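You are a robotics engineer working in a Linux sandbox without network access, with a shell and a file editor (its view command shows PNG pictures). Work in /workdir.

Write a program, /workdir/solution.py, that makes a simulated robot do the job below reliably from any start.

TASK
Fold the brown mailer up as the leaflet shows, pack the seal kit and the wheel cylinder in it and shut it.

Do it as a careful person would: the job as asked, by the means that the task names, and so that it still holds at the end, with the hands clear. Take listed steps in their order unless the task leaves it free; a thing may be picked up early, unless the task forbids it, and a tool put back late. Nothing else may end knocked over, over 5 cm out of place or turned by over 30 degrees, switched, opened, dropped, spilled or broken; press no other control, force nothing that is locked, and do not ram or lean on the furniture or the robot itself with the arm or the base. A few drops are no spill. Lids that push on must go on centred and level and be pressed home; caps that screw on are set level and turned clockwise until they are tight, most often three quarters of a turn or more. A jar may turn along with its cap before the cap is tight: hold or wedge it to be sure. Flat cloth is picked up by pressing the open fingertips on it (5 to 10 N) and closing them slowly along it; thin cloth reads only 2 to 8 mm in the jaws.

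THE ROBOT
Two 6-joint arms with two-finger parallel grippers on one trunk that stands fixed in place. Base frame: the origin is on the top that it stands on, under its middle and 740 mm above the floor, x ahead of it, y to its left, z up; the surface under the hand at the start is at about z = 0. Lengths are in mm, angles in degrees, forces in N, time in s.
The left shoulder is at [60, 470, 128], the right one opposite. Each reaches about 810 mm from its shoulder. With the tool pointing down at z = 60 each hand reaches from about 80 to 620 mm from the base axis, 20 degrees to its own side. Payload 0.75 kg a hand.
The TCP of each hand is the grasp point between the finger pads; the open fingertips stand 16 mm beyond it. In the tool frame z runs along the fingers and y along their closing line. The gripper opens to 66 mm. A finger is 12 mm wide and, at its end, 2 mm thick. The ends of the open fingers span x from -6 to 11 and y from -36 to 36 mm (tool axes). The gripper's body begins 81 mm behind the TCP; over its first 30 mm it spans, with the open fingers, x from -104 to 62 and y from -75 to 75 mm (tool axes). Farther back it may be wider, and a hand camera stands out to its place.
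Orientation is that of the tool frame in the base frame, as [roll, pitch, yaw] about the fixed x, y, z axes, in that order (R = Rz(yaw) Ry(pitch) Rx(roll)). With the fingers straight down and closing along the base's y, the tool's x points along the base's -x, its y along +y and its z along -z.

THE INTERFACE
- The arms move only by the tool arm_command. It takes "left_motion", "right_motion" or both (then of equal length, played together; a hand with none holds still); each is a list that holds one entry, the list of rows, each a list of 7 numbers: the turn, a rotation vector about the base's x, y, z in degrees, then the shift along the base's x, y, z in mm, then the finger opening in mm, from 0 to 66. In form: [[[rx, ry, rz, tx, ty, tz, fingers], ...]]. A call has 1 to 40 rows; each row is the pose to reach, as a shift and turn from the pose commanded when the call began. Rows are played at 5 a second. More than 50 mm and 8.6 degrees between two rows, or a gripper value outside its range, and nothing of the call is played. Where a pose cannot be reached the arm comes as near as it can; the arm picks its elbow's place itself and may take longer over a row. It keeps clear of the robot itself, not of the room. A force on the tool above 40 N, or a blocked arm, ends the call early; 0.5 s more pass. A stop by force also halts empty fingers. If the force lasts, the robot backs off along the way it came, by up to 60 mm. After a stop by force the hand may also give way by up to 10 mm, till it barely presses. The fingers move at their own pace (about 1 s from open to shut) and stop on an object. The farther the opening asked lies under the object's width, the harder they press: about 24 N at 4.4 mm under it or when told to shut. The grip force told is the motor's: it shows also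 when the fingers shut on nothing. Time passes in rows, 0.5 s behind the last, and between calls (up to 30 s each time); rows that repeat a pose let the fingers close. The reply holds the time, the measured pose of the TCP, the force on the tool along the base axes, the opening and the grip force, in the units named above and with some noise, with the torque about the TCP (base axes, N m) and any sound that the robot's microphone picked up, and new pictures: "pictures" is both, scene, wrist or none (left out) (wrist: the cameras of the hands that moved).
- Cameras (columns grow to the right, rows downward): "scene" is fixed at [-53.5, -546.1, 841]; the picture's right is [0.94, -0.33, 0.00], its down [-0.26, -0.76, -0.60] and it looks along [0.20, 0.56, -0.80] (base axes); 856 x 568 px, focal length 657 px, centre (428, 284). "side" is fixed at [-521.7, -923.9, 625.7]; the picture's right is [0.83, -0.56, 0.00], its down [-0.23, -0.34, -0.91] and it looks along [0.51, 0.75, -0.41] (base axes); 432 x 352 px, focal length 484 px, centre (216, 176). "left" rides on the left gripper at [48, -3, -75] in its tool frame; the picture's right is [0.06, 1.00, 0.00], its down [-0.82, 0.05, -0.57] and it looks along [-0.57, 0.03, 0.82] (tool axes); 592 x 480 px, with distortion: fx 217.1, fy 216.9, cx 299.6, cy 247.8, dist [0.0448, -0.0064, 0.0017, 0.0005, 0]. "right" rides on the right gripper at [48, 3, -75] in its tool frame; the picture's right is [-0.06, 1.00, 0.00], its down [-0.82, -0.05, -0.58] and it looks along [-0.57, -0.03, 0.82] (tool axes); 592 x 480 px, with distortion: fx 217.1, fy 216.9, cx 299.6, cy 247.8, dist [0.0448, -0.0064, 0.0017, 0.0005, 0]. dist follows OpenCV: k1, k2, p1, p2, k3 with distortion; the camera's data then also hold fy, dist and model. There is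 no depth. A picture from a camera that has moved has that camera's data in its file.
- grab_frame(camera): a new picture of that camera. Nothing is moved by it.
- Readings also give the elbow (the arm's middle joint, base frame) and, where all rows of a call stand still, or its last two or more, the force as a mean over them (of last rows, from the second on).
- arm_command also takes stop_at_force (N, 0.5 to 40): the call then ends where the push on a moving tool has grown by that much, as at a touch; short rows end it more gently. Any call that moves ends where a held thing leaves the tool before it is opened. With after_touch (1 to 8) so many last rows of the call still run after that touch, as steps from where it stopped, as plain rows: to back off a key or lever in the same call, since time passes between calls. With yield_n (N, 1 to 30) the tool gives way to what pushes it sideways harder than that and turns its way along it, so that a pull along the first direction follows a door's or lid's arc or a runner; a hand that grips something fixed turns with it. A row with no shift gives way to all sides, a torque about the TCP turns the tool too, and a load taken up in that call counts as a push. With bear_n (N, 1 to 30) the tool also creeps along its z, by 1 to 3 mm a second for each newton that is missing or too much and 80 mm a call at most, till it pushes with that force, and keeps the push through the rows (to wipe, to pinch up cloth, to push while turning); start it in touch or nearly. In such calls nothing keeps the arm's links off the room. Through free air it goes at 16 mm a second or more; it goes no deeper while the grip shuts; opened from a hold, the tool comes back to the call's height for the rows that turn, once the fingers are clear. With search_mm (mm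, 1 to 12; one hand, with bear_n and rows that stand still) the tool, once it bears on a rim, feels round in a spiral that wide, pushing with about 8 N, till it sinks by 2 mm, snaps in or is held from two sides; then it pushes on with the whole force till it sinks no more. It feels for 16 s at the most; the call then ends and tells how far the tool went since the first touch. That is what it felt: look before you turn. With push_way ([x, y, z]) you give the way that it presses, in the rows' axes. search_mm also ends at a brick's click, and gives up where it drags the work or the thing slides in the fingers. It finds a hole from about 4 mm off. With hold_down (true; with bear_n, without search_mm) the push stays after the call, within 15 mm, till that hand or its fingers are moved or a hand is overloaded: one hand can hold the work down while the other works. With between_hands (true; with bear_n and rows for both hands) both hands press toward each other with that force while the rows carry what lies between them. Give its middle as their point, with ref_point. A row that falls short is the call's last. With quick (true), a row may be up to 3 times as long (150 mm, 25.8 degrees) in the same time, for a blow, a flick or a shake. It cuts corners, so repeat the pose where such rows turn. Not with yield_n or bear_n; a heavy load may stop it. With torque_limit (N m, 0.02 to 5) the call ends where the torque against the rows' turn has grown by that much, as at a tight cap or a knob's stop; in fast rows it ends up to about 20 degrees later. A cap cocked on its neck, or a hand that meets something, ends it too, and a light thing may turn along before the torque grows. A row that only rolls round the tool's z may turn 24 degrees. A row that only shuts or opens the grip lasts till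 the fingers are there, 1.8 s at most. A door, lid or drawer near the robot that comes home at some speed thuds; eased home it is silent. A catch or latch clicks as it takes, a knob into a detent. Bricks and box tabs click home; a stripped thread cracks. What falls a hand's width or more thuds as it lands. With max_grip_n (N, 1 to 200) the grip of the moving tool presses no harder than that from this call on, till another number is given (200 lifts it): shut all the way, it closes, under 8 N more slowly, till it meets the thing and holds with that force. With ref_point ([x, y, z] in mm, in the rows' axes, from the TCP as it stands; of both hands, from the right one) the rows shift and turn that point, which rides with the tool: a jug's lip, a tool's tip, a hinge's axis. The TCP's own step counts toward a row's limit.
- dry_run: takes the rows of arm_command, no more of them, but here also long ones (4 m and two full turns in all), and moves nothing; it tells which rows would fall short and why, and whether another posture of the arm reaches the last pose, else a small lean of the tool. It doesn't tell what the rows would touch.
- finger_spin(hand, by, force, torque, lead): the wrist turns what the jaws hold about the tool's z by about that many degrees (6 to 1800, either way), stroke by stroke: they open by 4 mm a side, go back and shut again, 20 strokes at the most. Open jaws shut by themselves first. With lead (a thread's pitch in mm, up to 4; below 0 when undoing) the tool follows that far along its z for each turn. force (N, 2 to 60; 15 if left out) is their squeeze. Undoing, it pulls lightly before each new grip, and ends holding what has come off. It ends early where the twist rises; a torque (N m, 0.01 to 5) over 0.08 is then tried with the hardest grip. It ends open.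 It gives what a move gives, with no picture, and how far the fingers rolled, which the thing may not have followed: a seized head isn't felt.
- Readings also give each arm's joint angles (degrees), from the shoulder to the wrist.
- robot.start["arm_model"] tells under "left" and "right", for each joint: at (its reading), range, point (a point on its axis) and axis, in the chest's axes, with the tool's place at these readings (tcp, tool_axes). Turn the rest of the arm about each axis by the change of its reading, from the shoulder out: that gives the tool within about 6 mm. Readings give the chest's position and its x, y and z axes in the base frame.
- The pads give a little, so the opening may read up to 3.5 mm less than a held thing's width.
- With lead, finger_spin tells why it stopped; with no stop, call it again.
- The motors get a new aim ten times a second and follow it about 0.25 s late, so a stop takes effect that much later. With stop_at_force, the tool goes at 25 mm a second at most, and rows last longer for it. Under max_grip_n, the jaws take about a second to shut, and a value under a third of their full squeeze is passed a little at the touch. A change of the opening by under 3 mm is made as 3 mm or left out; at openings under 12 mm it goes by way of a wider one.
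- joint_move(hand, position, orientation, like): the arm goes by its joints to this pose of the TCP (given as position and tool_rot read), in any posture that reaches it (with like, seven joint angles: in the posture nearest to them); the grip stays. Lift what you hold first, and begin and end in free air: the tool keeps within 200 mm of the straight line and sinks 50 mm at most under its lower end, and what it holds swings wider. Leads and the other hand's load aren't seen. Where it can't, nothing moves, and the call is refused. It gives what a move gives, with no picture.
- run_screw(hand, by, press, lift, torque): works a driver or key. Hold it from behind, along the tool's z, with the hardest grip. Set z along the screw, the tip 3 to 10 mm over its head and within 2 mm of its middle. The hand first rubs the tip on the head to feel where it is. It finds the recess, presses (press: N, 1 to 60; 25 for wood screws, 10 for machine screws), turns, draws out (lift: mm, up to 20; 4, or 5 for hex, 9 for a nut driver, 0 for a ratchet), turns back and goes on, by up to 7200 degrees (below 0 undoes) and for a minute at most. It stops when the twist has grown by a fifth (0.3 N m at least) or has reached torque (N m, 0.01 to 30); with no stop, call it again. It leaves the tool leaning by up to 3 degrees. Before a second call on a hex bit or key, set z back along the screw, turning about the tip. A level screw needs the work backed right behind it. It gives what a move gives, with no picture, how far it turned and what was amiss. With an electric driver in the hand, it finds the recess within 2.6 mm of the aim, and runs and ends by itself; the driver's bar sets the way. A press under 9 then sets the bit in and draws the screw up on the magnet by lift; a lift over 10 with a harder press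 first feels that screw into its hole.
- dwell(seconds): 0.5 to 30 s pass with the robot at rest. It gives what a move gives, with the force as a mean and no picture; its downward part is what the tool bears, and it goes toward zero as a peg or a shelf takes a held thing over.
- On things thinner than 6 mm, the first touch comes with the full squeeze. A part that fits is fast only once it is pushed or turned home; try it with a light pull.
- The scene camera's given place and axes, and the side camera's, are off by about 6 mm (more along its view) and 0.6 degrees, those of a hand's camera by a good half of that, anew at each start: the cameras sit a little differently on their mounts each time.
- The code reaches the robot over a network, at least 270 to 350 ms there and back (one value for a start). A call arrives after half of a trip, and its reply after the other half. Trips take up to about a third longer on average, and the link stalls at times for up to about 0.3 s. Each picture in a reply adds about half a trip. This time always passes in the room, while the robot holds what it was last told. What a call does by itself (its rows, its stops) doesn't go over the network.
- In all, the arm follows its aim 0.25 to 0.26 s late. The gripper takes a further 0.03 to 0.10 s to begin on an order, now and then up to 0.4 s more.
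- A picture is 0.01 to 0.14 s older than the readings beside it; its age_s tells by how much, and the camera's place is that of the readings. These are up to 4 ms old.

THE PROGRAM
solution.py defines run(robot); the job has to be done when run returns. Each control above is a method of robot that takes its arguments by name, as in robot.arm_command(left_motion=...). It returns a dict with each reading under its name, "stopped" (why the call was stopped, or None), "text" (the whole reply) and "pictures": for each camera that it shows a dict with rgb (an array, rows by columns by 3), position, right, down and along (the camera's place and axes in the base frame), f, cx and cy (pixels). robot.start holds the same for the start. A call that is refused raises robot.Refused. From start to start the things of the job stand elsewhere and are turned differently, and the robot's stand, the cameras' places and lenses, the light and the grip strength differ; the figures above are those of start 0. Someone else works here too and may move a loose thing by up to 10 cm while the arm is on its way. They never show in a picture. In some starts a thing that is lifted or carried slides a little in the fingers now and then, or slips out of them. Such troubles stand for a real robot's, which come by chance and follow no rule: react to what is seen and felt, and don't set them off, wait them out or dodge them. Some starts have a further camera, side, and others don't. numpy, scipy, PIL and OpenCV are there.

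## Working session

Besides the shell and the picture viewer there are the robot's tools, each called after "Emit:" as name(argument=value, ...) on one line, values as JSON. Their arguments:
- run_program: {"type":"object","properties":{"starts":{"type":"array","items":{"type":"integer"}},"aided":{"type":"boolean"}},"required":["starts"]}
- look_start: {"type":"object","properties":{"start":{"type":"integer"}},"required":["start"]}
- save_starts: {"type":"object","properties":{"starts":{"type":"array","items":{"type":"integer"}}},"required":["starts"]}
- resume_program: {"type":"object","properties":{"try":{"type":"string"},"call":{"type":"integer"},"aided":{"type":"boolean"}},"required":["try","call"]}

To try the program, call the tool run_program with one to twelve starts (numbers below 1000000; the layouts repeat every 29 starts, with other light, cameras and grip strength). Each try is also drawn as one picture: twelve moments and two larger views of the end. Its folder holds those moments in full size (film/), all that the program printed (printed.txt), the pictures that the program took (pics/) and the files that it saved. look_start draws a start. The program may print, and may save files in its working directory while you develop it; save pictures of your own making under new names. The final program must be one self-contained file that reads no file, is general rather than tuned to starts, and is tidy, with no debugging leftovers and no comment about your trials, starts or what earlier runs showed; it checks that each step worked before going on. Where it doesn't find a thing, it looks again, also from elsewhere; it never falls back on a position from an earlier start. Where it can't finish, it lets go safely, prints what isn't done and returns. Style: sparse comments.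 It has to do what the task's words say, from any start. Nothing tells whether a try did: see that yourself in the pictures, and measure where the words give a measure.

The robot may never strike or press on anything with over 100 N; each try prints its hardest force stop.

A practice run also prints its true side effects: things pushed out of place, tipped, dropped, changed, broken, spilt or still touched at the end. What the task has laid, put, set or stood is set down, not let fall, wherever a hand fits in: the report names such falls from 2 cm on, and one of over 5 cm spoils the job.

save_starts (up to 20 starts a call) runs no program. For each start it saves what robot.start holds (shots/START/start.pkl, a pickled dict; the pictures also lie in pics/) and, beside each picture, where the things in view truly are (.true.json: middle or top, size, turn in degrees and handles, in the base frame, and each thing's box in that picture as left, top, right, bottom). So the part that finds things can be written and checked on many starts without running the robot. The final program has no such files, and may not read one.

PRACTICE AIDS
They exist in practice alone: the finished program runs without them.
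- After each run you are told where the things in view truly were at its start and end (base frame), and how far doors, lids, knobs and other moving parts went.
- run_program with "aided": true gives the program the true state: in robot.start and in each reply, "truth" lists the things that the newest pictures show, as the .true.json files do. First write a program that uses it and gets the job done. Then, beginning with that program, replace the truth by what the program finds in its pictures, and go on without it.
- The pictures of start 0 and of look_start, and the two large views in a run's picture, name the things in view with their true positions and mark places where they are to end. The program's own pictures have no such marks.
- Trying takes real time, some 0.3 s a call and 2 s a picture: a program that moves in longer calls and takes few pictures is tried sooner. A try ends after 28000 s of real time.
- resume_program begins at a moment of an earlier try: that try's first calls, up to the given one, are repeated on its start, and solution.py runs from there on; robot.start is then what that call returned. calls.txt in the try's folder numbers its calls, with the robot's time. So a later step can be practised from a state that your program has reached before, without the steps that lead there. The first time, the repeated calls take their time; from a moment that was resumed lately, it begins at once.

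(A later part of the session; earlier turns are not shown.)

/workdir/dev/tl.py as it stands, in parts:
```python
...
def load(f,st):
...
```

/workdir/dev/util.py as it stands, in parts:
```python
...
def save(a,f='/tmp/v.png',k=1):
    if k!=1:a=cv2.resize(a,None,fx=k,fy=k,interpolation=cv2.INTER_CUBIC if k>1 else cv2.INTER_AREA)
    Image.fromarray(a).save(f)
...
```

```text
truly, at the end (base frame, mm): brown mailer middle [273.0, 67.0, 2.0], turned -91.0 degrees; seal kit middle [274.0, 45.0, 11.0], turned 178.0 degrees; brown mailer inside top [277.0, 67.0, 3.0], turned -91.0 degrees; wheel cylinder middle [280.0, 110.0, 16.0], turned 179.0 degrees; goods board middle [218.0, -148.0, 6.0], turned 109.0 degrees; brown mailer left wall top middle [275.0, 152.0, 66.0], turned to 91.6 degrees (shut 90.0, open 0.0); brown mailer lid middle [273.0, 67.0, 64.0], turned to 91.4 degrees (shut 90.0, open 0.0); brown mailer left lid wing middle [276.0, 142.0, 41.0], turned to 94.1 degrees (shut 90.0, open 0.0); brown mailer left front ear middle [246.0, 153.0, 33.0], turned to 89.4 degrees (shut 90.0, open 0.0); brown mailer left inner wall middle [275.0, 148.0, 35.0], turned to 87.8 degrees (shut 90.0, open 0.0); brown mailer left outer wall middle [275.0, 155.0, 34.0], turned to 89.6 degrees (shut 90.0, open 0.0); brown mailer front wall middle [221.0, 68.0, 34.0], turned to 89.2 degrees (shut 90.0, open 0.0); brown mailer tuck flap middle [224.0, 68.0, 33.0], turned to 88.2 degrees (shut 90.0, open 0.0); brown mailer left back ear middle [303.0, 151.0, 32.0], turned to 89.5 degrees (shut 90.0, open 0.0); brown mailer right wall top middle [271.0, -19.0, 66.0], turned to 91.2 degrees (shut 90.0, open 0.0); brown mailer back wall middle [324.0, 65.0, 34.0], turned to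 91.2 degrees (shut 90.0, open 0.0)
truly, parts that move: brown mailer right inner wall turns from 90 (shut) to 0 (open) degrees: -0 at the start, -0 to 109.8 on the way, 88 at the end; brown mailer right lid wing turns from 90 (shut) to 0 (open) degrees: 0 at the start, -13.1 to 172 on the way, 94.4 at the end; brown mailer right back ear turns from 90 (shut) to 0 (open) degrees: 0 at the start, -77.7 to 164.2 on the way, 89.5 at the end; brown mailer right wall top turns from 90 (shut) to 0 (open) degrees: -0 at the start, -0.8 to 99.3 on the way, 91.2 at the end; brown mailer right outer wall turns from 90 (shut) to 0 (open) degrees: -0 at the start, -0.1 to 90.4 on the way, 89.6 at the end; brown mailer lid turns from 90 (shut) to 0 (open) degrees: -0 at the start, -30.4 to 91.5 on the way, 91.4 at the end; brown mailer back wall turns from 90 (shut) to 0 (open) degrees: -0 at the start, -0 to 163.3 on the way, 91.2 at the end; brown mailer right front ear turns from 90 (shut) to 0 (open) degrees: -0 at the start, -76.3 to 158.4 on the way, 89.4 at the end

start 313: the program ran to its end; ended at 1390 s after 882 calls; force stops 0; side effects: none; picture: runs/097_start313/film.png
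truly, at the start (base frame, mm): brown mailer middle [163.0, 149.0, 2.0], turned -122.0 degrees; seal kit middle [128.0, -182.0, 20.0], turned 1.0 degrees; brown mailer inside top [166.0, 147.0, 3.0], turned -122.0 degrees; wheel cylinder middle [129.0, -278.0, 25.0], turned 1.0 degrees; brown mailer left lid wing middle [357.0, 148.0, 2.0], turned to 0.0 degrees (shut 90.0, open 0.0); brown mailer left back ear middle [289.0, 197.0, 2.0], turned to 0.0 degrees (shut 90.0, open 0.0); brown mailer lid middle [304.0, 62.0, 2.0], turned to -0.0 degrees (shut 90.0, open 0.0); brown mailer back wall middle [234.0, 105.0, 2.0], turned to -0.0 degrees (shut 90.0, open 0.0); brown mailer tuck flap middle [371.0, 21.0, 2.0], turned to -0.0 degrees (shut 90.0, open 0.0); brown mailer left outer wall middle [226.0, 252.0, 2.0], turned to -0.0 degrees (shut 90.0, open 0.0); brown mailer left wall top middle [245.0, 283.0, 2.0], turned to -0.0 degrees (shut 90.0, open 0.0); brown mailer right lid wing middle [251.0, -24.0, 2.0], turned to 0.0 degrees (shut 90.0, open 0.0); brown mailer left inner wall middle [263.0, 312.0, 2.0], turned to -0.0 degrees (shut 90.0, open 0.0); brown mailer right back ear middle [177.0, 14.0, 2.0], turned to 0.0 degrees (shut 90.0, open 0.0); box leaflet middle [596.0, 55.0, 133.0], turned -82.0 degrees; brown mailer left front ear middle [149.0, 284.0, 2.0], turned to -0.0 degrees (shut 90.0, open 0.0)
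truly, at the end (base frame, mm): brown mailer middle [279.0, 50.0, 2.0], turned -90.0 degrees; seal kit middle [282.0, 26.0, 11.0], turned -179.0 degrees; brown mailer inside top [283.0, 50.0, 3.0], turned -90.0 degrees; wheel cylinder middle [284.0, 92.0, 16.0], turned -177.0 degrees; brown mailer left wall top middle [278.0, 136.0, 67.0], turned to 90.6 degrees (shut 90.0, open 0.0); goods board middle [129.0, -227.0, 6.0], turned 1.0 degrees; brown mailer lid middle [279.0, 50.0, 64.0], turned to 91.5 degrees (shut 90.0, open 0.0); brown mailer left lid wing middle [280.0, 126.0, 41.0], turned to 94.5 degrees (shut 90.0, open 0.0); brown mailer left front ear middle [249.0, 135.0, 33.0], turned to 89.4 degrees (shut 90.0, open 0.0); brown mailer left inner wall middle [278.0, 132.0, 35.0], turned to 88.7 degrees (shut 90.0, open 0.0); brown mailer left outer wall middle [278.0, 139.0, 34.0], turned to 89.6 degrees (shut 90.0, open 0.0); brown mailer front wall middle [227.0, 50.0, 34.0], turned to 89.2 degrees (shut 90.0, open 0.0); brown mailer tuck flap middle [230.0, 50.0, 33.0], turned to 88.1 degrees (shut 90.0, open 0.0); brown mailer right wall top middle [279.0, -35.0, 66.0], turned to 91.1 degrees (shut 90.0, open 0.0); brown mailer left back ear middle [306.0, 136.0, 32.0], turned to 89.5 degrees (shut 90.0, open 0.0); blue shorts middle [346.0, -374.0, 33.0], its own corners (two of the hem, then the upper outer ends) [[337.0, -426.0, 1.0], [454.0, -421.0, 1.0], [468.0, -313.0, 3.0], [319.0, -286.0, 3.0]], the middle of its top edge [424.0, -357.0, 1.0], 18% lying open
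truly, parts that move: brown mailer left lid wing turns from 90 (shut) to 0 (open) degrees: 0 at the start, -0.9 to 172 on the way, 94.5 at the end; brown mailer left back ear turns from 90 (shut) to 0 (open) degrees: 0 at the start, -78.2 to 164.7 on the way, 89.5 at the end; brown mailer lid turns from 90 (shut) to 0 (open) degrees: -0 at the start, -32.9 to 91.5 on the way, 91.5 at the end; brown mailer back wall turns from 90 (shut) to 0 (open) degrees: -0 at the start, -0.4 to 163.2 on the way, 91.2 at the end; brown mailer tuck flap turns from 90 (shut) to 0 (open) degrees: -0 at the start, -0 to 133.5 on the way, 88.1 at the end; brown mailer left outer wall turns from 90 (shut) to 0 (open) degrees: -0 at the start, -0.1 to 90.4 on the way, 89.6 at the end; brown mailer left wall top turns from 90 (shut) to 0 (open) degrees: -0 at the start, -0.4 to 98.9 on the way, 90.6 at the end; brown mailer right lid wing turns from 90 (shut) to 0 (open) degrees: 0 at the start, -12.6 to 172 on the way, 94.1 at the end
```

```bash
cd /workdir && cp solution.py dev/old/final_097.py; for d in runs/097*; do echo "$d: $(cat $d/printed.txt | head -5)"; done; ls runs/097_start310 runs/097_start310/film; ls runs/097_start310/pics | wc -l; ls runs/097_start310/pics/*.png | tail -100 | xargs -n1 basename | tr '\n' ' '
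```

```text
runs/097_start302: 
runs/097_start303: 
runs/097_start304: 
runs/097_start305: 
runs/097_start306: 
runs/097_start307: 
runs/097_start308: 
runs/097_start309: 
runs/097_start310: 
runs/097_start311: 
runs/097_start312: 
runs/097_start313: 
runs/097_start310:
calls.txt
film
film.png
pics
printed.txt
solution.py

runs/097_start310/film:
00_0s.png
01_117s.png
02_373s.png
03_540s.png
04_736s.png
05_836s.png
06_1005s.png
07_1251s.png
08_1358s.png
09_1427s.png
10_1507s.png
11_1571s.png
532
517_left.png 518_right.png 523_scene.png 524_left.png 525_right.png 538_scene.png 539_left.png 540_right.png 554_scene.png 555_left.png 556_right.png 576_scene.png 577_left.png 578_right.png 586_scene.png 587_left.png 588_right.png 593_scene.png 594_left.png 595_right.png 612_scene.png 613_left.png 614_right.png 618_scene.png 619_left.png 620_right.png 623_scene.png 624_left.png 625_right.png 635_scene.png 636_left.png 637_right.png 647_right.png 650_right.png 653_right.png 655_right.png 663_right.png 674_right.png 687_right.png 690_right.png 693_right.png 695_right.png 702_right.png 710_right.png 722_right.png 725_right.png 728_right.png 730_right.png 738_right.png 747_right.png 759_right.png 762_right.png 765_right.png 767_right.png 783_scene.png 784_left.png 785_right.png 788_right.png 803_right.png 806_right.png 809_right.png 811_right.png 830_scene.png 831_left.png 832_right.png 836_right.png 850_right.png 853_scene.png 854_left.png 855_right.png 858_scene.png 859_left.png 860_right.png 866_scene.png 867_left.png 868_right.png 887_scene.png 888_left.png 889_right.png 896_scene.png 897_left.png 898_right.png 905_scene.png 906_left.png 907_right.png 926_scene.png 927_left.png 928_right.png 931_scene.png 932_left.png 933_right.png 945_scene.png 946_left.png 947_right.png 954_scene.png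 955_left.png 956_right.png 977_scene.png 978_left.png 979_right.png 
```

View /workdir/runs/097_start310/film.png

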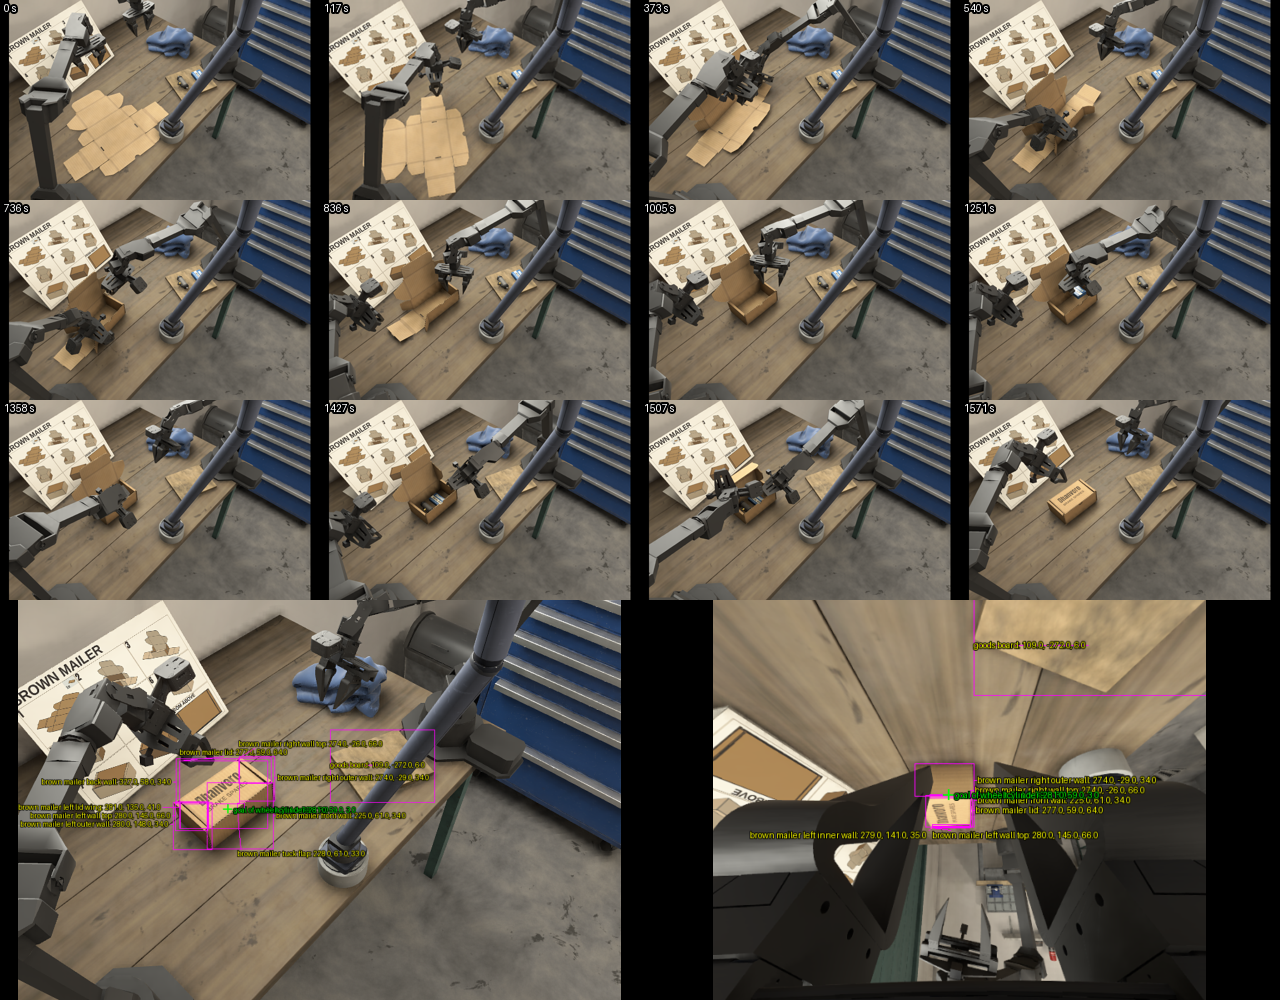

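```bash
cd /workdir && python3 - <<'EOF'
from PIL import Image, ImageDraw
d='runs/097_start310/pics/'
names=['655_right','663_right','674_right','695_right','702_right','710_right','730_right','738_right','747_right','767_right','785_right','788_right','836_right','853_scene','855_right','897_left']
W,H=370,300
im=Image.new('RGB',(W*4,H*4))
for i,n in enumerate(names):
    a=Image.open(d+n+'.png').convert('RGB').resize((W,H))
    ImageDraw.Draw(a).text((4,4),n,fill=(255,255,0))
    im.paste(a,((i%4)*W,(i//4)*H))
im.save('/tmp/v.png')
EOF
sed -n '600,790p' runs/097_start310/calls.txt | cut -c1-150 | head -150
```

```text
600 1021.7 s arm_command
601 1024.2 s arm_command
602 1027.9 s arm_command
603 1029.0 s joint_move
604 1031.3 s arm_command
605 1033.2 s arm_command
606 1034.9 s arm_command
607 1035.3 s grab_frame
608 1035.8 s grab_frame
609 1036.5 s grab_frame
610 1039.2 s arm_command
611 1040.5 s arm_command
612 1041.8 s arm_command
613 1044.3 s arm_command
614 1047.9 s arm_command
615 1049.1 s joint_move
616 1051.3 s arm_command
617 1052.4 s arm_command
618 1054.2 s arm_command
619 1054.6 s grab_frame
620 1055.9 s arm_command
621 1057.6 s arm_command
622 1057.9 s grab_frame
623 1061.5 s arm_command
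624 1063.2 s arm_command
625 1063.8 s grab_frame
626 1065.7 s arm_command
627 1066.2 s grab_frame
628 1068.4 s arm_command
629 1069.8 s arm_command
630 1071.6 s arm_command
631 1072.7 s arm_command
632 1073.9 s arm_command
633 1075.0 s arm_command
634 1077.0 s arm_command
635 1077.4 s grab_frame
636 1079.5 s arm_command
637 1080.9 s arm_command
638 1082.2 s arm_command
639 1083.8 s arm_command
640 1085.0 s arm_command
641 1086.2 s arm_command
642 1087.3 s arm_command
643 1088.5 s arm_command
644 1090.5 s arm_command
645 1090.9 s grab_frame
646 1093.0 s arm_command
647 1094.4 s arm_command
648 1095.7 s arm_command
649 1097.0 s arm_command
650 1098.7 s arm_command
651 1099.9 s arm_command
652 1101.0 s arm_command
653 1102.2 s arm_command
654 1103.3 s arm_command
655 1105.7 s arm_command
656 1107.1 s arm_command
657 1110.4 s arm_command
658 1110.8 s grab_frame
659 1112.3 s arm_command
660 1114.0 s arm_command
661 1114.5 s grab_frame
662 1118.1 s arm_command
663 1119.8 s arm_command
664 1120.3 s grab_frame
665 1122.3 s arm_command
666 1122.8 s grab_frame
667 1124.9 s arm_command
668 1126.6 s arm_command
669 1127.8 s arm_command
670 1129.1 s arm_command
671 1130.3 s arm_command
672 1132.2 s arm_command
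673 1132.6 s grab_frame
674 1135.0 s arm_command
675 1136.3 s arm_command
676 1138.1 s arm_command
677 1139.2 s arm_command
678 1140.2 s arm_command
679 1141.4 s arm_command
680 1143.3 s arm_command
681 1143.8 s grab_frame
682 1145.9 s arm_command
683 1147.2 s arm_command
684 1148.9 s arm_command
685 1150.1 s arm_command
686 1151.2 s arm_command
687 1152.3 s arm_command
688 1153.5 s arm_command
689 1155.8 s arm_command
690 1157.2 s arm_command
691 1160.5 s arm_command
692 1160.9 s grab_frame
693 1162.3 s arm_command
694 1164.0 s arm_command
695 1164.3 s grab_frame
696 1168.0 s arm_command
697 1169.7 s arm_command
698 1170.1 s grab_frame
699 1172.1 s arm_command
700 1172.5 s grab_frame
701 1174.6 s arm_command
702 1176.0 s arm_command
703 1177.7 s arm_command
704 1178.8 s arm_command
705 1180.0 s arm_command
706 1181.2 s arm_command
707 1183.2 s arm_command
708 1183.6 s grab_frame
709 1185.9 s arm_command
710 1187.4 s arm_command
711 1189.1 s arm_command
712 1190.2 s arm_command
713 1191.3 s arm_command
714 1192.4 s arm_command
715 1193.5 s arm_command
716 1195.5 s arm_command
717 1195.9 s grab_frame
718 1198.0 s arm_command
719 1199.3 s arm_command
720 1201.1 s arm_command
721 1202.2 s arm_command
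722 1203.3 s arm_command
723 1204.5 s arm_command
724 1205.5 s arm_command
725 1207.9 s arm_command
726 1209.2 s arm_command
727 1212.6 s arm_command
728 1213.0 s grab_frame
729 1214.4 s arm_command
730 1216.1 s arm_command
731 1216.6 s grab_frame
732 1220.0 s arm_command
733 1221.7 s arm_command
734 1222.1 s grab_frame
735 1224.2 s arm_command
736 1224.6 s grab_frame
737 1226.9 s arm_command
738 1228.3 s arm_command
739 1230.1 s arm_command
740 1231.2 s arm_command
741 1232.4 s arm_command
742 1233.5 s arm_command
743 1234.6 s arm_command
744 1235.7 s arm_command
745 1236.8 s arm_command
746 1238.2 s arm_command
747 1241.1 s arm_command
748 1244.0 s arm_command
749 1245.1 s arm_command
```

View /tmp/v.png

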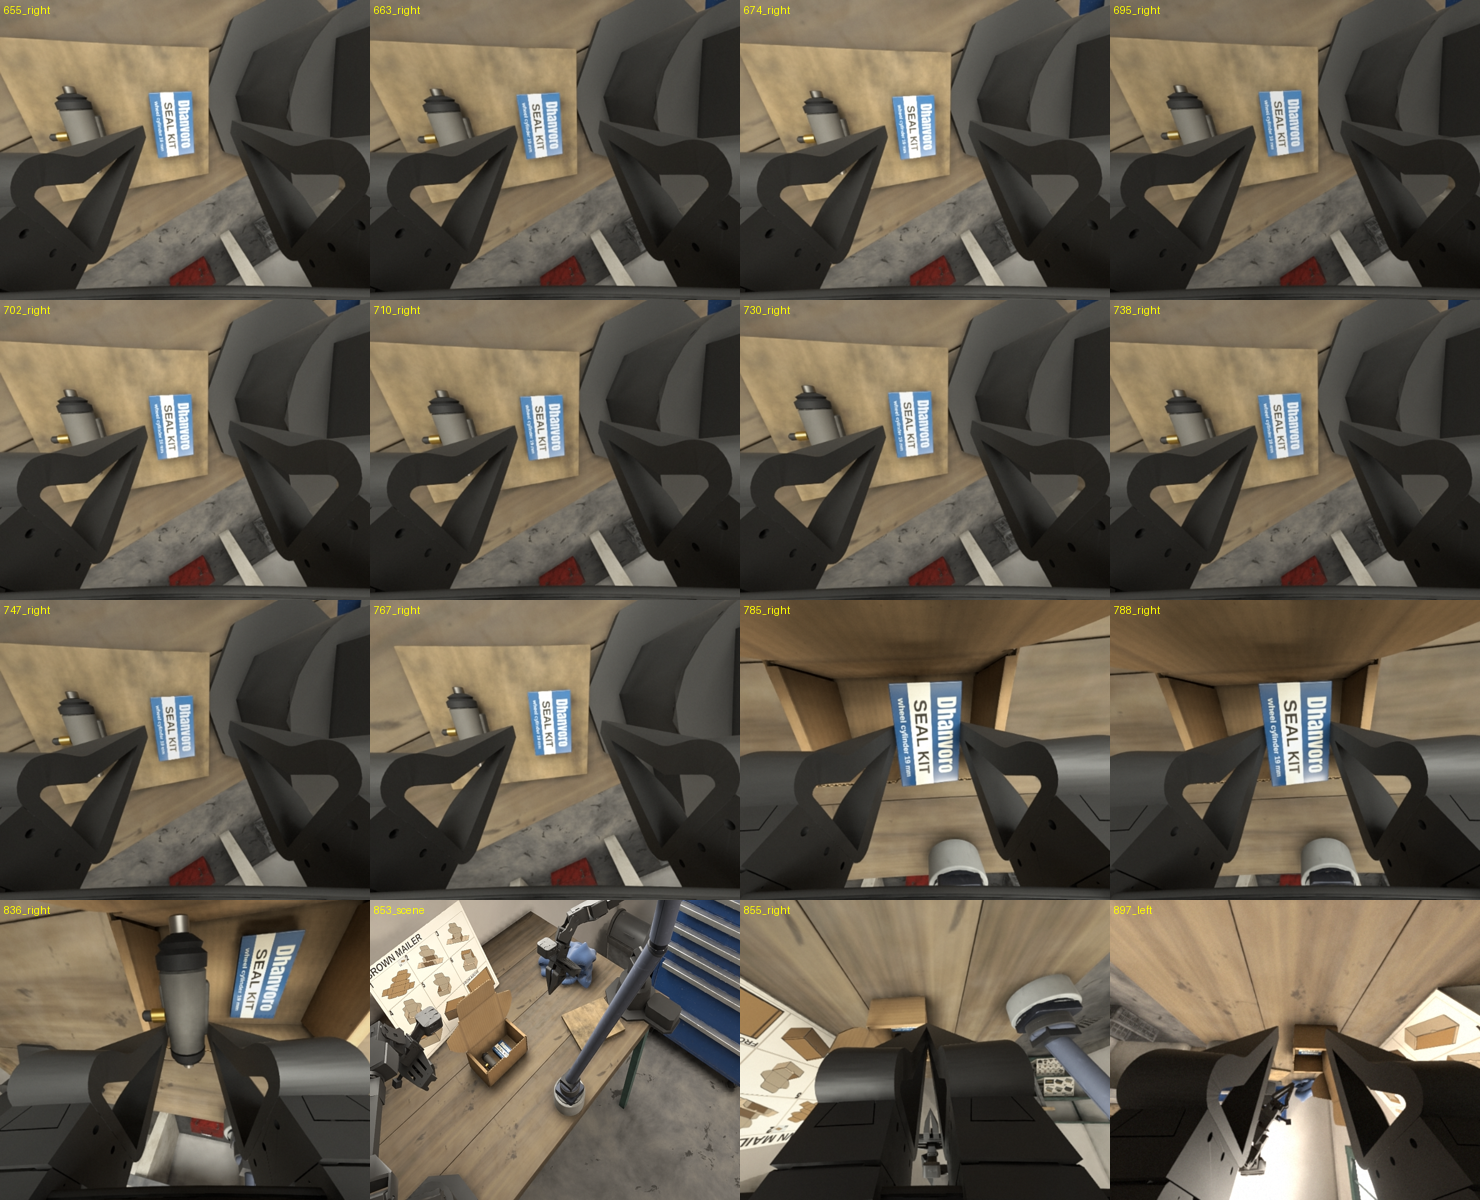

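```bash
cd /workdir && grep -n "^def \|^class " dev/job.py dev/act.py dev/goods.py | awk -F: '{printf "%s:%s %s | ", $1,$2,$3} END{print ""}' | cut -c1-6000; echo; awk '/^def (grasp|pick|take|put|pack|seek|fetch|stance|grips|approach)/{p=1} p' dev/job.py | sed -n '1,260p'
```

```text
dev/job.py:6 def start(b) | dev/job.py:31 def depth(P) | dev/job.py:35 def drag(b, x, y, goal, hands, tol) | dev/job.py:50 def plan_drag(b, goal) | dev/job.py:62 def turn1(b) | dev/job.py:76 def flip(b, h, hinge, out, length, Q) | dev/job.py:101 def raise_edge(b, h, name) | dev/job.py:111 def scoop(b, h, name, flat, heading, roll, skew=0) | dev/job.py:117 def flips(b) | dev/job.py:121 def crease(b, h, name, at, a0, forces) | dev/job.py:132 def hold_outer(b, u) | dev/job.py:137 def chain(a) | dev/job.py:138 def back_up(b) | dev/job.py:143 def back_over(b) | dev/job.py:156 def turn2(b) | dev/job.py:162 def front_up(b) | dev/job.py:166 def front_over(b) | dev/job.py:170 def hold_in(b, s, v, force) | dev/job.py:177 def hold_ears(b, s) | dev/job.py:178 def hold_side(b, s) | dev/job.py:179 def hold_left(b) | dev/job.py:182 def sweep(b, s, e, stance, more=()) | dev/job.py:192 def ear_b1(b, s) | dev/job.py:193 def ear_b2(b, s) | dev/job.py:199 def ear_f(b, s) | dev/job.py:200 def upright(b, s, name) | dev/job.py:211 def front_upright(b, s) | dev/job.py:212 def back_upright(b, s) | dev/job.py:213 def lid_back(b, s) | dev/job.py:219 def curl(a) | dev/job.py:220 def side_up(b, s) | dev/job.py:224 def straddle(s, tilt) | dev/job.py:225 def side_over(b, s) | dev/job.py:246 def seat(b, s) | dev/job.py:262 def wall_pose(s, lean) | dev/job.py:263 def park(b, s) | dev/job.py:264 def cross(b) | dev/job.py:267 def flip_left(b) | dev/job.py:268 def hold_right(b) | dev/job.py:270 def leave(b) | dev/job.py:272 def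 press_wall(b, s) | dev/job.py:281 def sight(b, name, near, reach) | dev/job.py:282 def in_tray(m, p) | dev/job.py:283 def seek(b, name) | dev/job.py:289 def seek_inside(b, name) | dev/job.py:296 def awkward(b, p, R, width) | dev/job.py:303 def grasp(name, yaw, lean=0) | dev/job.py:304 def laden(h, name) | dev/job.py:305 def pick(b, name, p, yaw) | dev/job.py:328 def set_down(b, h, z) | dev/job.py:331 def berth(b, name) | dev/job.py:335 def stow(b, name, low) | dev/job.py:351 def put(b, name) | dev/job.py:367 def pack(b) | dev/job.py:372 def grip_wall(b, s) | dev/job.py:377 def loose(b, s) | dev/job.py:379 def wing(b, s) | dev/job.py:390 def astride(m, tilt) | dev/job.py:391 def tuck_down(b) | dev/job.py:399 def corner(m, lid, a, tilt) | dev/job.py:403 def lead_in(b) | dev/job.py:411 def close(b) | dev/job.py:420 def side_steps(end) | dev/job.py:433 def astray(b) | dev/job.py:437 def clear(b) | dev/job.py:440 def recover(b, lost, **expect) | dev/job.py:452 def perform(b, step, end, goal) | dev/job.py:470 def withdraw(b) | dev/job.py:479 def run(robot) | dev/act.py:1 def pad(R, width) | dev/act.py:2 def finger(R, way, width) | dev/act.py:5 def corners(R, width) | dev/act.py:6 def sole(R, width=0) | dev/act.py:9 def give(h) | dev/act.py:12 def travel(b, h, *poses, grip=0, off=TIP) | dev/act.py:14 def touch(b, h, p, R, off) | dev/act.py:24 def hold(b, goals, force, tag) | dev/act.py:31 def let_go(b, hands, by=60) | dev/act.py:42 def sink(b, h, z) | dev/act.py:47 def back_out(b, h) | dev/act.py:57 def follow(b, h, way, off=TIP, most=28, near=2.5, tries=3) | dev/act.py:66 def steer(b, h, way, loose=A(0, 0, 0), **kw) | dev/act.py:72 def arc(at, a0, a1, step=9) | dev/act.py:73 def blend(m, a0, a1, R0, R1) | dev/act.py:77 def face(m, name, u, v, R, top=99, inner=False) | dev/act.py:84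 def clasp(b, h, pose) | dev/act.py:88 def unclasp(b, h) | dev/act.py:92 def carry(b, h, pose, station, slack=6, **expect) | dev/act.py:102 class Side | dev/goods.py:3 def plan(v, centre, yaw, half) | dev/goods.py:8 def locate(v, name, near, reach) | dev/goods.py:24 def slide(v, name, centre, yaw) | 

def seek(b, name):
    """Looks for a thing outside the tray, from several places."""
    for p in (A(210, -170, 210), A(150, -260, 210), A(290, -270, 210), A(230, -50, 240), A(170, -130, 150)):
        travel(b, b.R, (A(*b.R.tip()[:2], max(b.R.tip()[2], 170)), b.R.aimed()[1]), (p, aim(90, 0, 0)), grip=66)
        found = [k for k in sight(b, name, A(180, -130, BOARD), 290) if not in_tray(b.box, k[0]) and k[0][0] < 400]; log('  seek', name, found[:1])
        if found: return found[0]
def seek_inside(b, name):
    """Looks into the tray, from several places, for a thing that has slipped from the fingers."""
    m, h = b.box, b.R; Q = grasp(KIT, m.yaw); travel(b, h, (A(*h.tip()[:2], 150), h.aimed()[1]), (m.at(-35, -20, 130), Q), grip=66); look(b)
    for u, v in ((-35, -20), (-35, 20), (-10, -45), (-10, 35)):
        travel(b, h, (m.at(u, v, 125), Q), grip=66)
        for p, yaw in sight(b, name, m.at(0, 0, 3), 90):
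            if in_tray(m, p) and all(np.linalg.norm(p - m.at(*spot)) > 15 for spot in b.packed.values()): return p, yaw
def awkward(b, p, R, width):
    """The cost of a pose of the right hand: how far its wrist rolls, and how near it comes to the pole, the arm's foot and the mailer."""
    q = b.R.real.solve(p, R); F = layout(A(*b.box.p[:2], b.box.yaw), b.box.angle.values()); rim = np.einsum('nij,nj->ni', F[0][RIM_PANEL, :, :2], RIM_AT) + F[1][RIM_PANEL]
    room = lambda P: min(np.linalg.norm(P - np.clip(P, *np.transpose(part)), axis=1).min() for part in HAND_BODY)
    gap = min(room((P - p) @ R) - r for P, r in ((np.linspace((0, 0, 50), (-45, 0, 330), 20), 46), (b.R.kin.point[0] * grid([1], [1], (.3, .7, 1)), 75), (rim, 0)))
    x, y, back = (TIP - (rim - p) @ R).T; rub = np.min([7 + back / 3 - np.abs(x), width / 2 + 2 + .44 * back - np.abs(y), back, 90 - back], 0).max()
    return 9999 if q is None else abs(q[5]) + 20 * max(0, abs(q[5]) - 150) + 12 * max(0, 30 - gap) + 60 * max(0, rub)
def grasp(name, yaw, lean=0): return Rz(yaw) @ rotv([lean, 0, 0]) @ aim(0, GOODS[name]['tilt'], 180)
def laden(h, name): return -6 < h.width() - GOODS[name]['width'] < 19
def pick(b, name, p, yaw):
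    """Takes a thing across its width, beside its middle, with the fingertips close to its foot. Returns how high above it they are, or None."""
    h, thing = b.R, GOODS[name]; along, opening, usual = thing['along'], thing['width'] + 17, thing['lean'] * .4; spot = lambda z, a=0: p + Rz(yaw + a) @ A(along, 0, z)
    def cost(turn, lean):
        R = grasp(name, yaw + turn, lean); askew = in_tray(b.box, p) and np.cos(np.radians(yaw + turn - b.box.yaw)) < .85
        return awkward(b, spot(4, turn) - R @ TIP, R, opening) + 8 * abs(lean - usual) + 999 * askew
    least, turn, lean = min((cost(turn, lean), turn, lean) for turn in (0, 180) for lean in usual + A(0, 8, -8, 16, -16)); log('  stance', least, turn, lean)
    if least > 900: return None
    yaw += turn; above = lambda z: (spot(z), grasp(name, yaw, lean)); travel(b, h, above(160), grip=66)
    for z, doubt in ((115, 30), (72, 15), (72, 15), (72, 15)):
        b.go({h: [above(z)]}, speed=20); h.learn(); found = sight(b, name, p, 45); log('  sight', z, found[:1])
        if not found or np.linalg.norm(found[0][0] - p) > doubt: return None
        p, yaw = found[0][0], yaw + (found[0][1] - yaw + 90) % 180 - 90
        if z > 100: continue
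        b.go({h: [(*above(72), opening), above(34)]}, speed=14); b.settle({h: above(32)}); b.go({h: [above(12)]}, speed=8); sink(b, h, -4); high = h.tip()[2] - p[2]
        if -5 < high < 7: break
        if high < 0: p[2] = 0
        else: along += 3 * np.sign(along)
    else: b.go({h: [above(115)]}, speed=20); return None
    b.settle({h: (h.tip() + 1.5 * UP, above(0)[1])}, n=1); b.go({h: [(None, None, 0)]}, hold=7); show(b, 'grip', h)
    if not laden(h, name): b.go({h: [(None, None, opening)] * 4 + [above(115)]}, speed=20); return None
    b.load = name; b.go({h: [(h.aimed()[0] + 130 * UP,)]}, speed=15); peek(b, 'lifted', 'right')
    return high + 3
def set_down(b, h, z):
    """Lowers what the hand holds till it rests, and lets go."""
    sink(b, h, z); show(b, 'down', h); peek(b, 'down', 'right'); b.go({h: [(None, None, min(66, h.width() + 12))]}, hold=4); b.load = None; b.go({h: [(h.aimed()[0] + 90 * UP,)]}, speed=15)
def berth(b, name):
    """Where across the tray a thing goes, and how the hand leans for it. The sides change if the first thing lies on the left."""
    k = GOODS[name]; taken = any(spot[1] > 8 for spot in b.packed.values())
    return (-k['v'], -k['lean']) if taken else (k['v'], k['lean'])
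def stow(b, name, low):
    """Carries the held thing into the tray. Tells whether it got there."""
    m, h, k = b.box, b.R, GOODS[name]; shift = 0; v, lean = berth(b, name); pose = lambda z: (m.at(k['along'] - shift, v, 3 + low + z), grasp(name, m.yaw, lean))
    for _ in range(3):
        try:
            p, Q = pose(85); way = [(A(*h.tip()[:2], 140), h.aimed()[1]), (p + m.way(-10, -60, 30), Q), (p, Q)]
            travel(b, h, *way[2 * in_tray(m, h.tip()):]); look(b)
            if not laden(h, name): return False
            b.settle({h: pose(80)}); shift = slide(take_view(b, 'right', SLACK['right']), name, h.tip() - m.way(k['along'], 0, low), m.yaw); log('  slide', shift)
            b.settle({h: pose(72)}, n=2); b.go({h: [pose(24)]}, speed=12); b.settle({h: pose(20)}, n=1, tol=2); b.go({h: [pose(9)]}, speed=6)
            if not laden(h, name): return False
            set_down(b, h, low - 3); return True
        except Blocked:
            if not b.load: return True
            b.go({h: [(A(*h.tip()[:2], 120),)]}, speed=12)
    raise Failed
def put(b, name):
    """Packs a thing, makes sure that it has stayed in the tray, and returns its place there. One that slips into the tray is set down anew if the fingers fit in beside it."""
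    h = b.R; slipped, tries_inside = False, 0
    for _ in range(7):
        found = seek(b, name) or slipped and seek_inside(b, name)
        if not found: continue
        tries_inside += in_tray(b.box, found[0])
        if tries_inside > 2:
            print(f'The {name} slipped from the fingers, and lies in the tray as it fell.'); return b.box.local(found[0])
        try: low = pick(b, name, *found)
        except Blocked: low = None; back_out(b, h)
        if low is not None and laden(h, name) and stow(b, name, low):
            spot = A(0, berth(b, name)[0], 3)
            if sight(b, name, b.box.at(*spot), 45) or not seek(b, name): return spot
        slipped |= bool(b.load); b.load = None
    raise Failed
def pack(b):
    m, h = b.box, b.R
    for name in GOODS:
        if name not in b.packed: b.packed[name] = put(b, name); placed(b, name)
    travel(b, h, (m.at(-50, -60, 130), h.aimed()[1]), (m.at(-60, -200, 150), m.aim(90, 30, 0))); look(b)
def grip_wall(b, s):
    """Takes the side wall in the jaws and bears down on it. The other hand lets go of its wall."""
    h = s.work; p, Q = wall_pose(s, 33)
    if b.holding(h, 'wall'): return
    loose(b, Side(b, 'L' if s.k > 0 else 'R')); travel(b, h, (p - 100 * Q[:, 2] + s.way(0, -60, 0), Q), grip=40); clasp(b, h, lambda: wall_pose(s, 33)); b.press([h], 12, 'wall'); show(b, 'wall', h); look(b)
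def loose(b, s):
    if b.holding(s.work, 'wall'): unclasp(b, s.work); park(b, s)
def wing(b, s):
    """Turns a wing in with the flank of a finger on its edge, then pinches it flat on the lid."""
    m, h = b.box, s.work; grip_wall(b, Side(b, 'L' if s.k > 0 else 'R')); lid = m.angle['lid']; Q = lambda heading: s.aim(heading, np.interp(heading, (60, 103), (36, 56)), 0)
    def flank(a, follows, heading):
        m.angle['lid'] = lid + follows; return s.face('wing', 160, -115, Q(heading))(a)
    p, R = flank(s.angle('wing') - 16, 0, 90); travel(b, h, (p + s.way(0, -70, 40), R)); b.go({h: [(p,)]}, speed=15); h.learn(); peek(b, 'ready')
    turn = [flank(*k) for k in ((15, 7, 88), (30, 12, 76), (45, 15, 62), (60, 13, 55), (75, 8, 60), (88, 3, 76))]; m.angle['lid'] = lid + 2; R = Q(103)
    at = lambda a, w, R=R: (s.on('wing', 168, -111, -2, wing=a) - R @ (finger(R, s.way(-1, 0, 0), w) - TIP), R, w)
    way = [at(*k) for k in ((92, 58), (105, 49), (120, 42), (138, 33), (154, 25))]; lag = steer(b, h, turn + [at(90, w, Q(a)) for w, a in ((19, 80), (38, 82), (58, 86))] + way)
    b.go({h: [(s.on('lid', 168, -42, 3) + lag, R, 0)]}, hold=7); peek(b, 'pinch', h.name, **s.all(wing=175))
    b.go({h: way[::-1] + [(way[0][0] + s.way(0, -50, 30),)]}, speed=14); look(b, **s.all(wing=95, lid=lid + 3))
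def astride(m, tilt): return rotv(m.way(0, tilt, 0)) @ m.aim(-90, np.interp(tilt, (-25, 0), (16, 32)), 0)
def tuck_down(b):
    """Folds the tuck flap by pressing down on its edge with the flat of a finger, which leaves the lid standing."""
    m, h = b.box, b.L; grip_wall(b, Side(b, 'R')); Q = m.aim(-31, 63, -90); now = m.angle; under = TIP + A(0, 2 + .44 * 22, 0) * -np.sign(Q[2, 1]) - A(0, 0, 22)
    at = lambda lid, a: (m.on('tuck', 274, 33, 0, lid=lid, tuck=a) - Q @ (under - TIP), Q); p = at(now['lid'], now['tuck'])[0]
    travel(b, h, (p + m.way(-70, 95, 10), Q), (p + m.way(-55, 50, 14), Q)); look(b); p = at(now['lid'], now['tuck'])[0]
    b.go({h: [(p + m.way(-40, 20, 18),), (p + 14 * UP,)]}); b.settle({h: (p + 10 * UP, Q)}, n=1); peek(b, 'ready')
    way = [at(*k) for k in ((now['lid'], now['tuck']), (now['lid'], 28), (0, 45), (0, 62), (0, 80))] + [(m.on('tuck', 252, 22, -2, lid=0, tuck=a), Q) for a in (98, 115, 135)]
    steer(b, h, way); b.go({h: way[:2:-1] + [(way[3][0] + m.way(-20, 70, 25),)]}, speed=14); look(b, lid=0, tuck=72)
def corner(m, lid, a, tilt):
    """The jaws astride the crease between lid and tuck flap."""
    Q = astride(m, tilt); y = Q[:, 1] * np.sign(Q[:, 1] @ m.way(1, 0, 0)); p = m.on('tuck', 245, 10, 0, lid=lid, tuck=a); F, t = m.frames(lid=lid)['lid']
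    w = (t - p) @ F[:, 2] / (y @ F[:, 2]); return p + y * w / 2, Q, w
def lead_in(b):
    """Takes the corner of lid and tuck flap in the jaws, and leads the flap in behind the front wall."""
    m, h = b.box, b.L; Q = lambda t: astride(m, t); now = m.angle
    at = lambda lid, a, r, t, w, off=1.5: (m.on('tuck', 216 + r, 10, -off, lid=lid, tuck=a) - Q(t) @ (finger(Q(t), m.way(-1, 0, 0), w) - TIP), Q(t), w)
    p = at(now['lid'], now['tuck'], 36, 0, 66, 18)[0]; travel(b, h, (p + m.way(-15, 140, 10), Q(0)), (p + m.way(0, 110, 10), Q(0)), grip=66); look(b)
    p = at(now['lid'], now['tuck'], 36, 0, 66, 18)[0]; b.go({h: [(p + m.way(0, 80, 10),), (p,)]}); h.learn(); peek(b, 'ready')
    steer(b, h, [at(*k) for k in ((now['lid'] + 4, 82, 36, 4, 66), (6, 100, 32, 10, 60), (6, 120, 29, 16, 46))])
    steer(b, h, [corner(m, lid, 122, tilt) for lid, tilt in ((6, 20), (18, 10), (30, -2), (42, -13), (52, -22), (60, -26), (67, -28))])
def close(b):
    """Shuts the lid, and presses it home with the rear finger. A lid that is nearly shut is only pressed."""
    m, h = b.box, b.L; loose(b, Side(b, 'R')); Q = lambda t: astride(m, t); ajar = m.angle['lid']
    at = lambda a, t, w: (m.on('lid', 190, 10, -1, lid=a) - Q(t) @ (finger(Q(t), m.way(1, 0, 0), w) - TIP), Q(t), w)
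    way = [k for k in ((67, -12, 48), (68, 2, 66), (75, 8, 66), (82, 10, 66), (88, 10, 66), (92, 10, 66), (95, 10, 66)) if k[0] > min(ajar, 82)]
    if ajar < 62: lead_in(b)
    else: p = at(ajar, 10, 66)[0]; travel(b, h, (p + 80 * UP, Q(10)), (p + 15 * UP, Q(10)), grip=66)
    steer(b, h, [at(*k) for k in way]); show(b, 'shut', h)
    b.go({h: [(h.tip() + 80 * UP,)]}, speed=10); b.call('dwell', seconds=3); look(b, lid=90, tuck=92, wingL=90, wingR=90)
def side_steps(end):
    yield ear_b1, end, dict(bear=(30, 130))
    yield ear_b2, end, dict(bear=(82, 130))
    yield ear_f, end, dict(fear=(80, 130))
    yield side_up, end, dict(outer=(20, 80))
    if end == 'R': yield from ((front_upright, end, {}), (back_upright, end, {}))
    yield side_over, end, dict(outer=(82, 100), inner=(70, 115))
# Step, side, and the angles within which creases have to stand after it.
STEPS = [(start, '', {}), (turn1, '', {}), (flips, '', {}), (back_up, '', dict(back=(15, 110))), (back_over, '', dict(back=(88, 110))), (turn2, '', {}),
         (front_up, '', dict(front=(30, 110))), (front_over, '', dict(front=(88, 110))), (hold_left, '', {}), *side_steps('R'), (lid_back, 'R', dict(lid=(-40, -7))),
         (cross, '', {}), (flip_left, '', {}), (hold_right, '', {}), *side_steps('L'), (leave, '', {}), (press_wall, 'R', {}), (press_wall, 'L', {}), (pack, '', {}),
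         (wing, 'R', dict(wing=(88, 130))), (wing, 'L', dict(wing=(88, 130))), (tuck_down, '', dict(tuck=(62, 120))), (close, '', dict(lid=(86, 100)))]
MOVERS = dict(back=turn1, front=turn2, R=hold_left, L=cross)
def astray(b):
    """Whether the mailer has left its station."""
    if not b.station or b.station == 'back' and b.box.angle['back'] > 12 or b.box.angle['lid'] > 40: return False
    x, y, yaw = STATIONS[b.station]; return max(abs(yaw - b.box.yaw) / 11, np.linalg.norm(A(x, y, 0) - b.box.p) / 30) > (1.6 if b.packed else 1)
def clear(b):
    for end in 'LR': loose(b, Side(b, end))
    for h in b.hands: let_go(b, [h], 110)
def recover(b, lost, **expect):
    """Draws the hands back and finds the mailer anew, if need be from further off."""
    for k in range(4):
        try:
            if lost: clear(b)
            for h in b.hands:
                if h not in b.holds: back_out(b, h)
            for h, y in zip(b.hands, (330, -90)) if k else ():
                travel(b, h, (A(*h.tip()[:2], max(h.tip()[2], 200)), h.aimed()[1]), (A(190 + 45 * k, y, 240), aim(-90 * np.sign(y), 15, 0)), grip=66)
            return look(b, 30, **expect)
        except Blocked: lost = True
    raise Failed
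def perform(b, step, end, goal):
    """Does a step until the creases stand within its goal."""
    s = Side(b, end or 'R'); goal = s.all(**goal); within = lambda: all(lo <= b.box.angle[k] <= hi for k, (lo, hi) in goal.items())
    met = lambda: within() and (step is not side_over or end in b.seated)
    for _ in range(4):
        if goal and met(): return
        try:
            if step not in MOVERS.values() and astray(b): log('  ASTRAY'); clear(b); MOVERS[b.station](b)
            if end: step(b, s)
            else: step(b)
            if met(): return
            log('  NOT MET', {k: round(b.box.angle[k]) for k in goal})
        except Blocked as cause:
            log('  BLOCKED', type(cause).__name__); peek(b, 'blocked', 'scene', 'left', 'right')
            if step is start: raise Failed
            recover(b, isinstance(cause, Lost), **{k: (b.box.angle[k] + lo) / 2 for k, (lo, _) in goal.items()})
    if not (goal and within()): raise Failed
    if not met(): b.seated.add(end); print('A side wall is shut, but its tab was not heard to click.')
def withdraw(b):
    """Sets down what is held, and takes both hands clear of the work."""
    for _ in range(2):
        try:
            if b.load: set_down(b, b.R, 0)
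            clear(b)
            for h in b.hands: back_out(b, h)
            return
        except (Blocked, b.r.Refused): continue
def run(robot):
    b = Bot(robot)
    for step, end, goal in STEPS:
        try: perform(b, step, end, goal)
        except (Failed, robot.Refused, ValueError, cv2.error):
            todo = ['folding the tray'] * (len(b.seated) < 2) + ['packing the ' + name for name in GOODS if name not in b.packed] + ['shutting the lid']
            print(f'Stopped at {step.__name__}. Not done:', ', '.join(todo)); break
    withdraw(b)
```

```bash
cd /workdir && grep -n "GOODS *=" -A3 dev/*.py | cut -c1-400 | head; sed -n '1,56p' dev/act.py | cut -c1-260; python3 - <<'EOF'
import json,numpy as np
for n in ['653','655','663','674','695','702','710','730','738','747','765','767']:
    j=json.load(open(f'runs/097_start310/pics/{n}_right.json'))
    r=np.array(j['right']); print(n, np.round(j['position'],1), np.round(r,2), 'lean', round(float(np.degrees(np.arcsin(r[2]))),1), np.round(j['along'],2))
EOF
```

```text
dev/job.py:280:GOODS = {KIT: dict(along=4, tilt=14, lean=0, width=46, v=-23), CYLINDER: dict(along=-17, tilt=-3, lean=12, width=26, v=34)}
dev/job.py-281-def sight(b, name, near, reach): return locate(take_view(b, 'right', SLACK['right']), name, near, reach)
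dev/job.py-282-def in_tray(m, p): return (np.abs(m.local(p)[:2]) < (54, 86)).all()
dev/job.py-283-def seek(b, name):
--
dev/plan.py:26:LEAF,GOODS=room()
dev/plan.py-27-m=Mailer();m.p,m.yaw=A(140,138,0),40.
dev/plan.py-28-WARM={}
dev/plan.py-29-def score(k,angles,poses,skip=('base',),goods=True):
def pad(R, width): return finger(R, -UP, width)
def finger(R, way, width):
    """The tip of the finger that lies toward a way."""
    return TIP + A(0, width / 2, 0) * np.sign(R[:, 1] @ way + 1e-9)
def corners(R, width): return (grid((-6, 11), (-width / 2 - 2, width / 2 + 2), (16,)) - TIP) @ R.T
def sole(R, width=0):
    """The lowest point of the fingertips, from their middle."""
    C = corners(R, width); w = np.exp(C[:, 2].min() - C[:, 2]); return A(*(w @ C / w.sum())[:2], C[:, 2].min())
def give(h):
    """How far the arm yields upward, in mm per N."""
    return .1 + .9 * (np.linalg.norm((h.tip() - h.kin.point[0])[:2]) / 600) ** 2
def travel(b, h, *poses, grip=0, off=TIP):
    for p, R in poses: b.go({h: h.swing(p, R, grip, off)}, off=off, hold=0)
def touch(b, h, p, R, off):
    """Sets a fingertip lightly on the table."""
    p = p + ((R @ (off - TIP))[2] - sole(R, h.grip)[2]) * UP
    b.go({h: [(p + 20 * UP, R), (p + 9 * UP,)]}, off=off, speed=8)
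    b.settle({h: (p + 6 * UP, R)}, off=off, n=2)
    b.go({h: [(p - max(2, 3 * give(h)) * UP,)]}, off=off, speed=4)
    for _ in range(4):
        z = h.tip(off)[2]; b.go({h: [(h.aimed(off)[0] - 1.5 * UP,)]}, off=off)
        if z - h.tip(off)[2] < .4: break
    log('  touch', h.name[0], 'z %.1f give %.2f pen %.1f' % (h.tip(off)[2] - p[2], give(h), (h.tip(off) - h.aimed(off)[0])[2]), 'F', h.get('force'))
def hold(b, goals, force, tag):
    """Presses on the card with the fingertips."""
    low = {h: p - sole(R, h.grip) for h, (p, R) in goals.items()}
    b.go({h: [(low[h] + 24 * UP, goals[h][1]), (low[h] + 8 * UP,)] for h in goals}, speed=14)
    b.settle({h: (low[h] + 5 * UP, goals[h][1]) for h in goals}, tol=2, n=1)
    b.go({h: [(low[h],)] for h in goals}, speed=4, hold=0); b.press(goals, force, tag)
    for h in goals: log('  hold', h.name[0], b.box.local(h.tip() - low[h] + b.box.p), 'F', h.get('force'))
def let_go(b, hands, by=60):
    """Lifts off the card. Shut fingertips rock on the way, as they can catch in it."""
    hands = [h for h in hands if h in b.holds]
    def way(h):
        p, R = h.tip(), h.aimed()[1]; rock = [(p + z * UP, R @ rotv([0, a, 0])) for z, a in ((8, 0), (14, 16), (21, -3)) if h.grip == 0]
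        return rock + [(p + 25 * UP, R), (p + 25 * UP - (by - 25) * R[:, 2],)]
    lift = lambda: b.go({h: way(h) for h in hands}, speed=20, turn=4, hold=0)
    if not hands: return
    try: lift()
    except Blocked: lift()
    for h in hands: b.resync(h)
def sink(b, h, z):
    """Lowers the hand in small steps till it rests on something, or down to z."""
    lag = lambda: h.tip()[2] - h.aimed()[0][2]; free = lag()
    while h.aimed()[0][2] > z and lag() < free + 2: b.go({h: [(h.aimed()[0] - 1.8 * UP,)]}, hold=0)
    log('  sank', h.tip(), 'lag %.1f %.1f' % (free, lag()), h.get('force'))
def back_out(b, h):
    """Draws a hand that is near the work back along its fingers."""
    for _ in range(3):
        p, R = h.true(); b.holds.pop(h, None)
        if p[2] > 230 or np.linalg.norm(p - b.box.p) > 260 and p[2] > 90: break
        try:
            if h.get('gripper_force') > 4 and h.width() > 2: b.go({h: [(None, None, min(66, h.width() + 14))]}, hold=3, max_grip_n=200)
            b.go({h: [(h.tip() - 25 * R[:, 2],), (h.tip() - 75 * R[:, 2] + 10 * UP,)]}, speed=12, max_grip_n=200); break
        except Blocked: continue
    b.resync(h)
653 [ 126.7 -298.   224.8] [-0.4  -0.89  0.22] lean 12.6 [-0.37 -0.06 -0.93]
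655 [ 126.5 -300.3  179.1] [-0.4  -0.89  0.23] lean 13.6 [-0.38 -0.07 -0.92]
663 [ 127.7 -303.5  179.6] [-0.4  -0.88  0.23] lean 13.6 [-0.38 -0.07 -0.92]
674 [ 131.5 -300.7  181.3] [-0.39 -0.89  0.22] lean 13.0 [-0.38 -0.06 -0.92]
695 [ 125.5 -299.3  181.3] [-0.4  -0.89  0.23] lean 13.5 [-0.38 -0.07 -0.92]
702 [ 130.2 -301.8  179.9] [-0.4  -0.89  0.24] lean 13.6 [-0.39 -0.07 -0.92]
710 [ 130.6 -301.6  179.6] [-0.39 -0.89  0.23] lean 13.4 [-0.38 -0.07 -0.92]
730 [ 126.6 -300.5  179.6] [-0.4  -0.89  0.24] lean 13.6 [-0.38 -0.07 -0.92]
738 [ 128.5 -303.1  179. ] [-0.41 -0.89  0.23] lean 13.2 [-0.38 -0.06 -0.92]
747 [ 131.7 -301.2  178.9] [-0.4  -0.89  0.23] lean 13.5 [-0.38 -0.07 -0.92]
765 [ 122.8 -312.4  225. ] [-0.4  -0.91  0.09] lean 5.3 [-0.34  0.05 -0.94]
767 [ 121.8 -311.4  182.4] [-0.4  -0.91  0.09] lean 5.4 [-0.34  0.05 -0.94]
```

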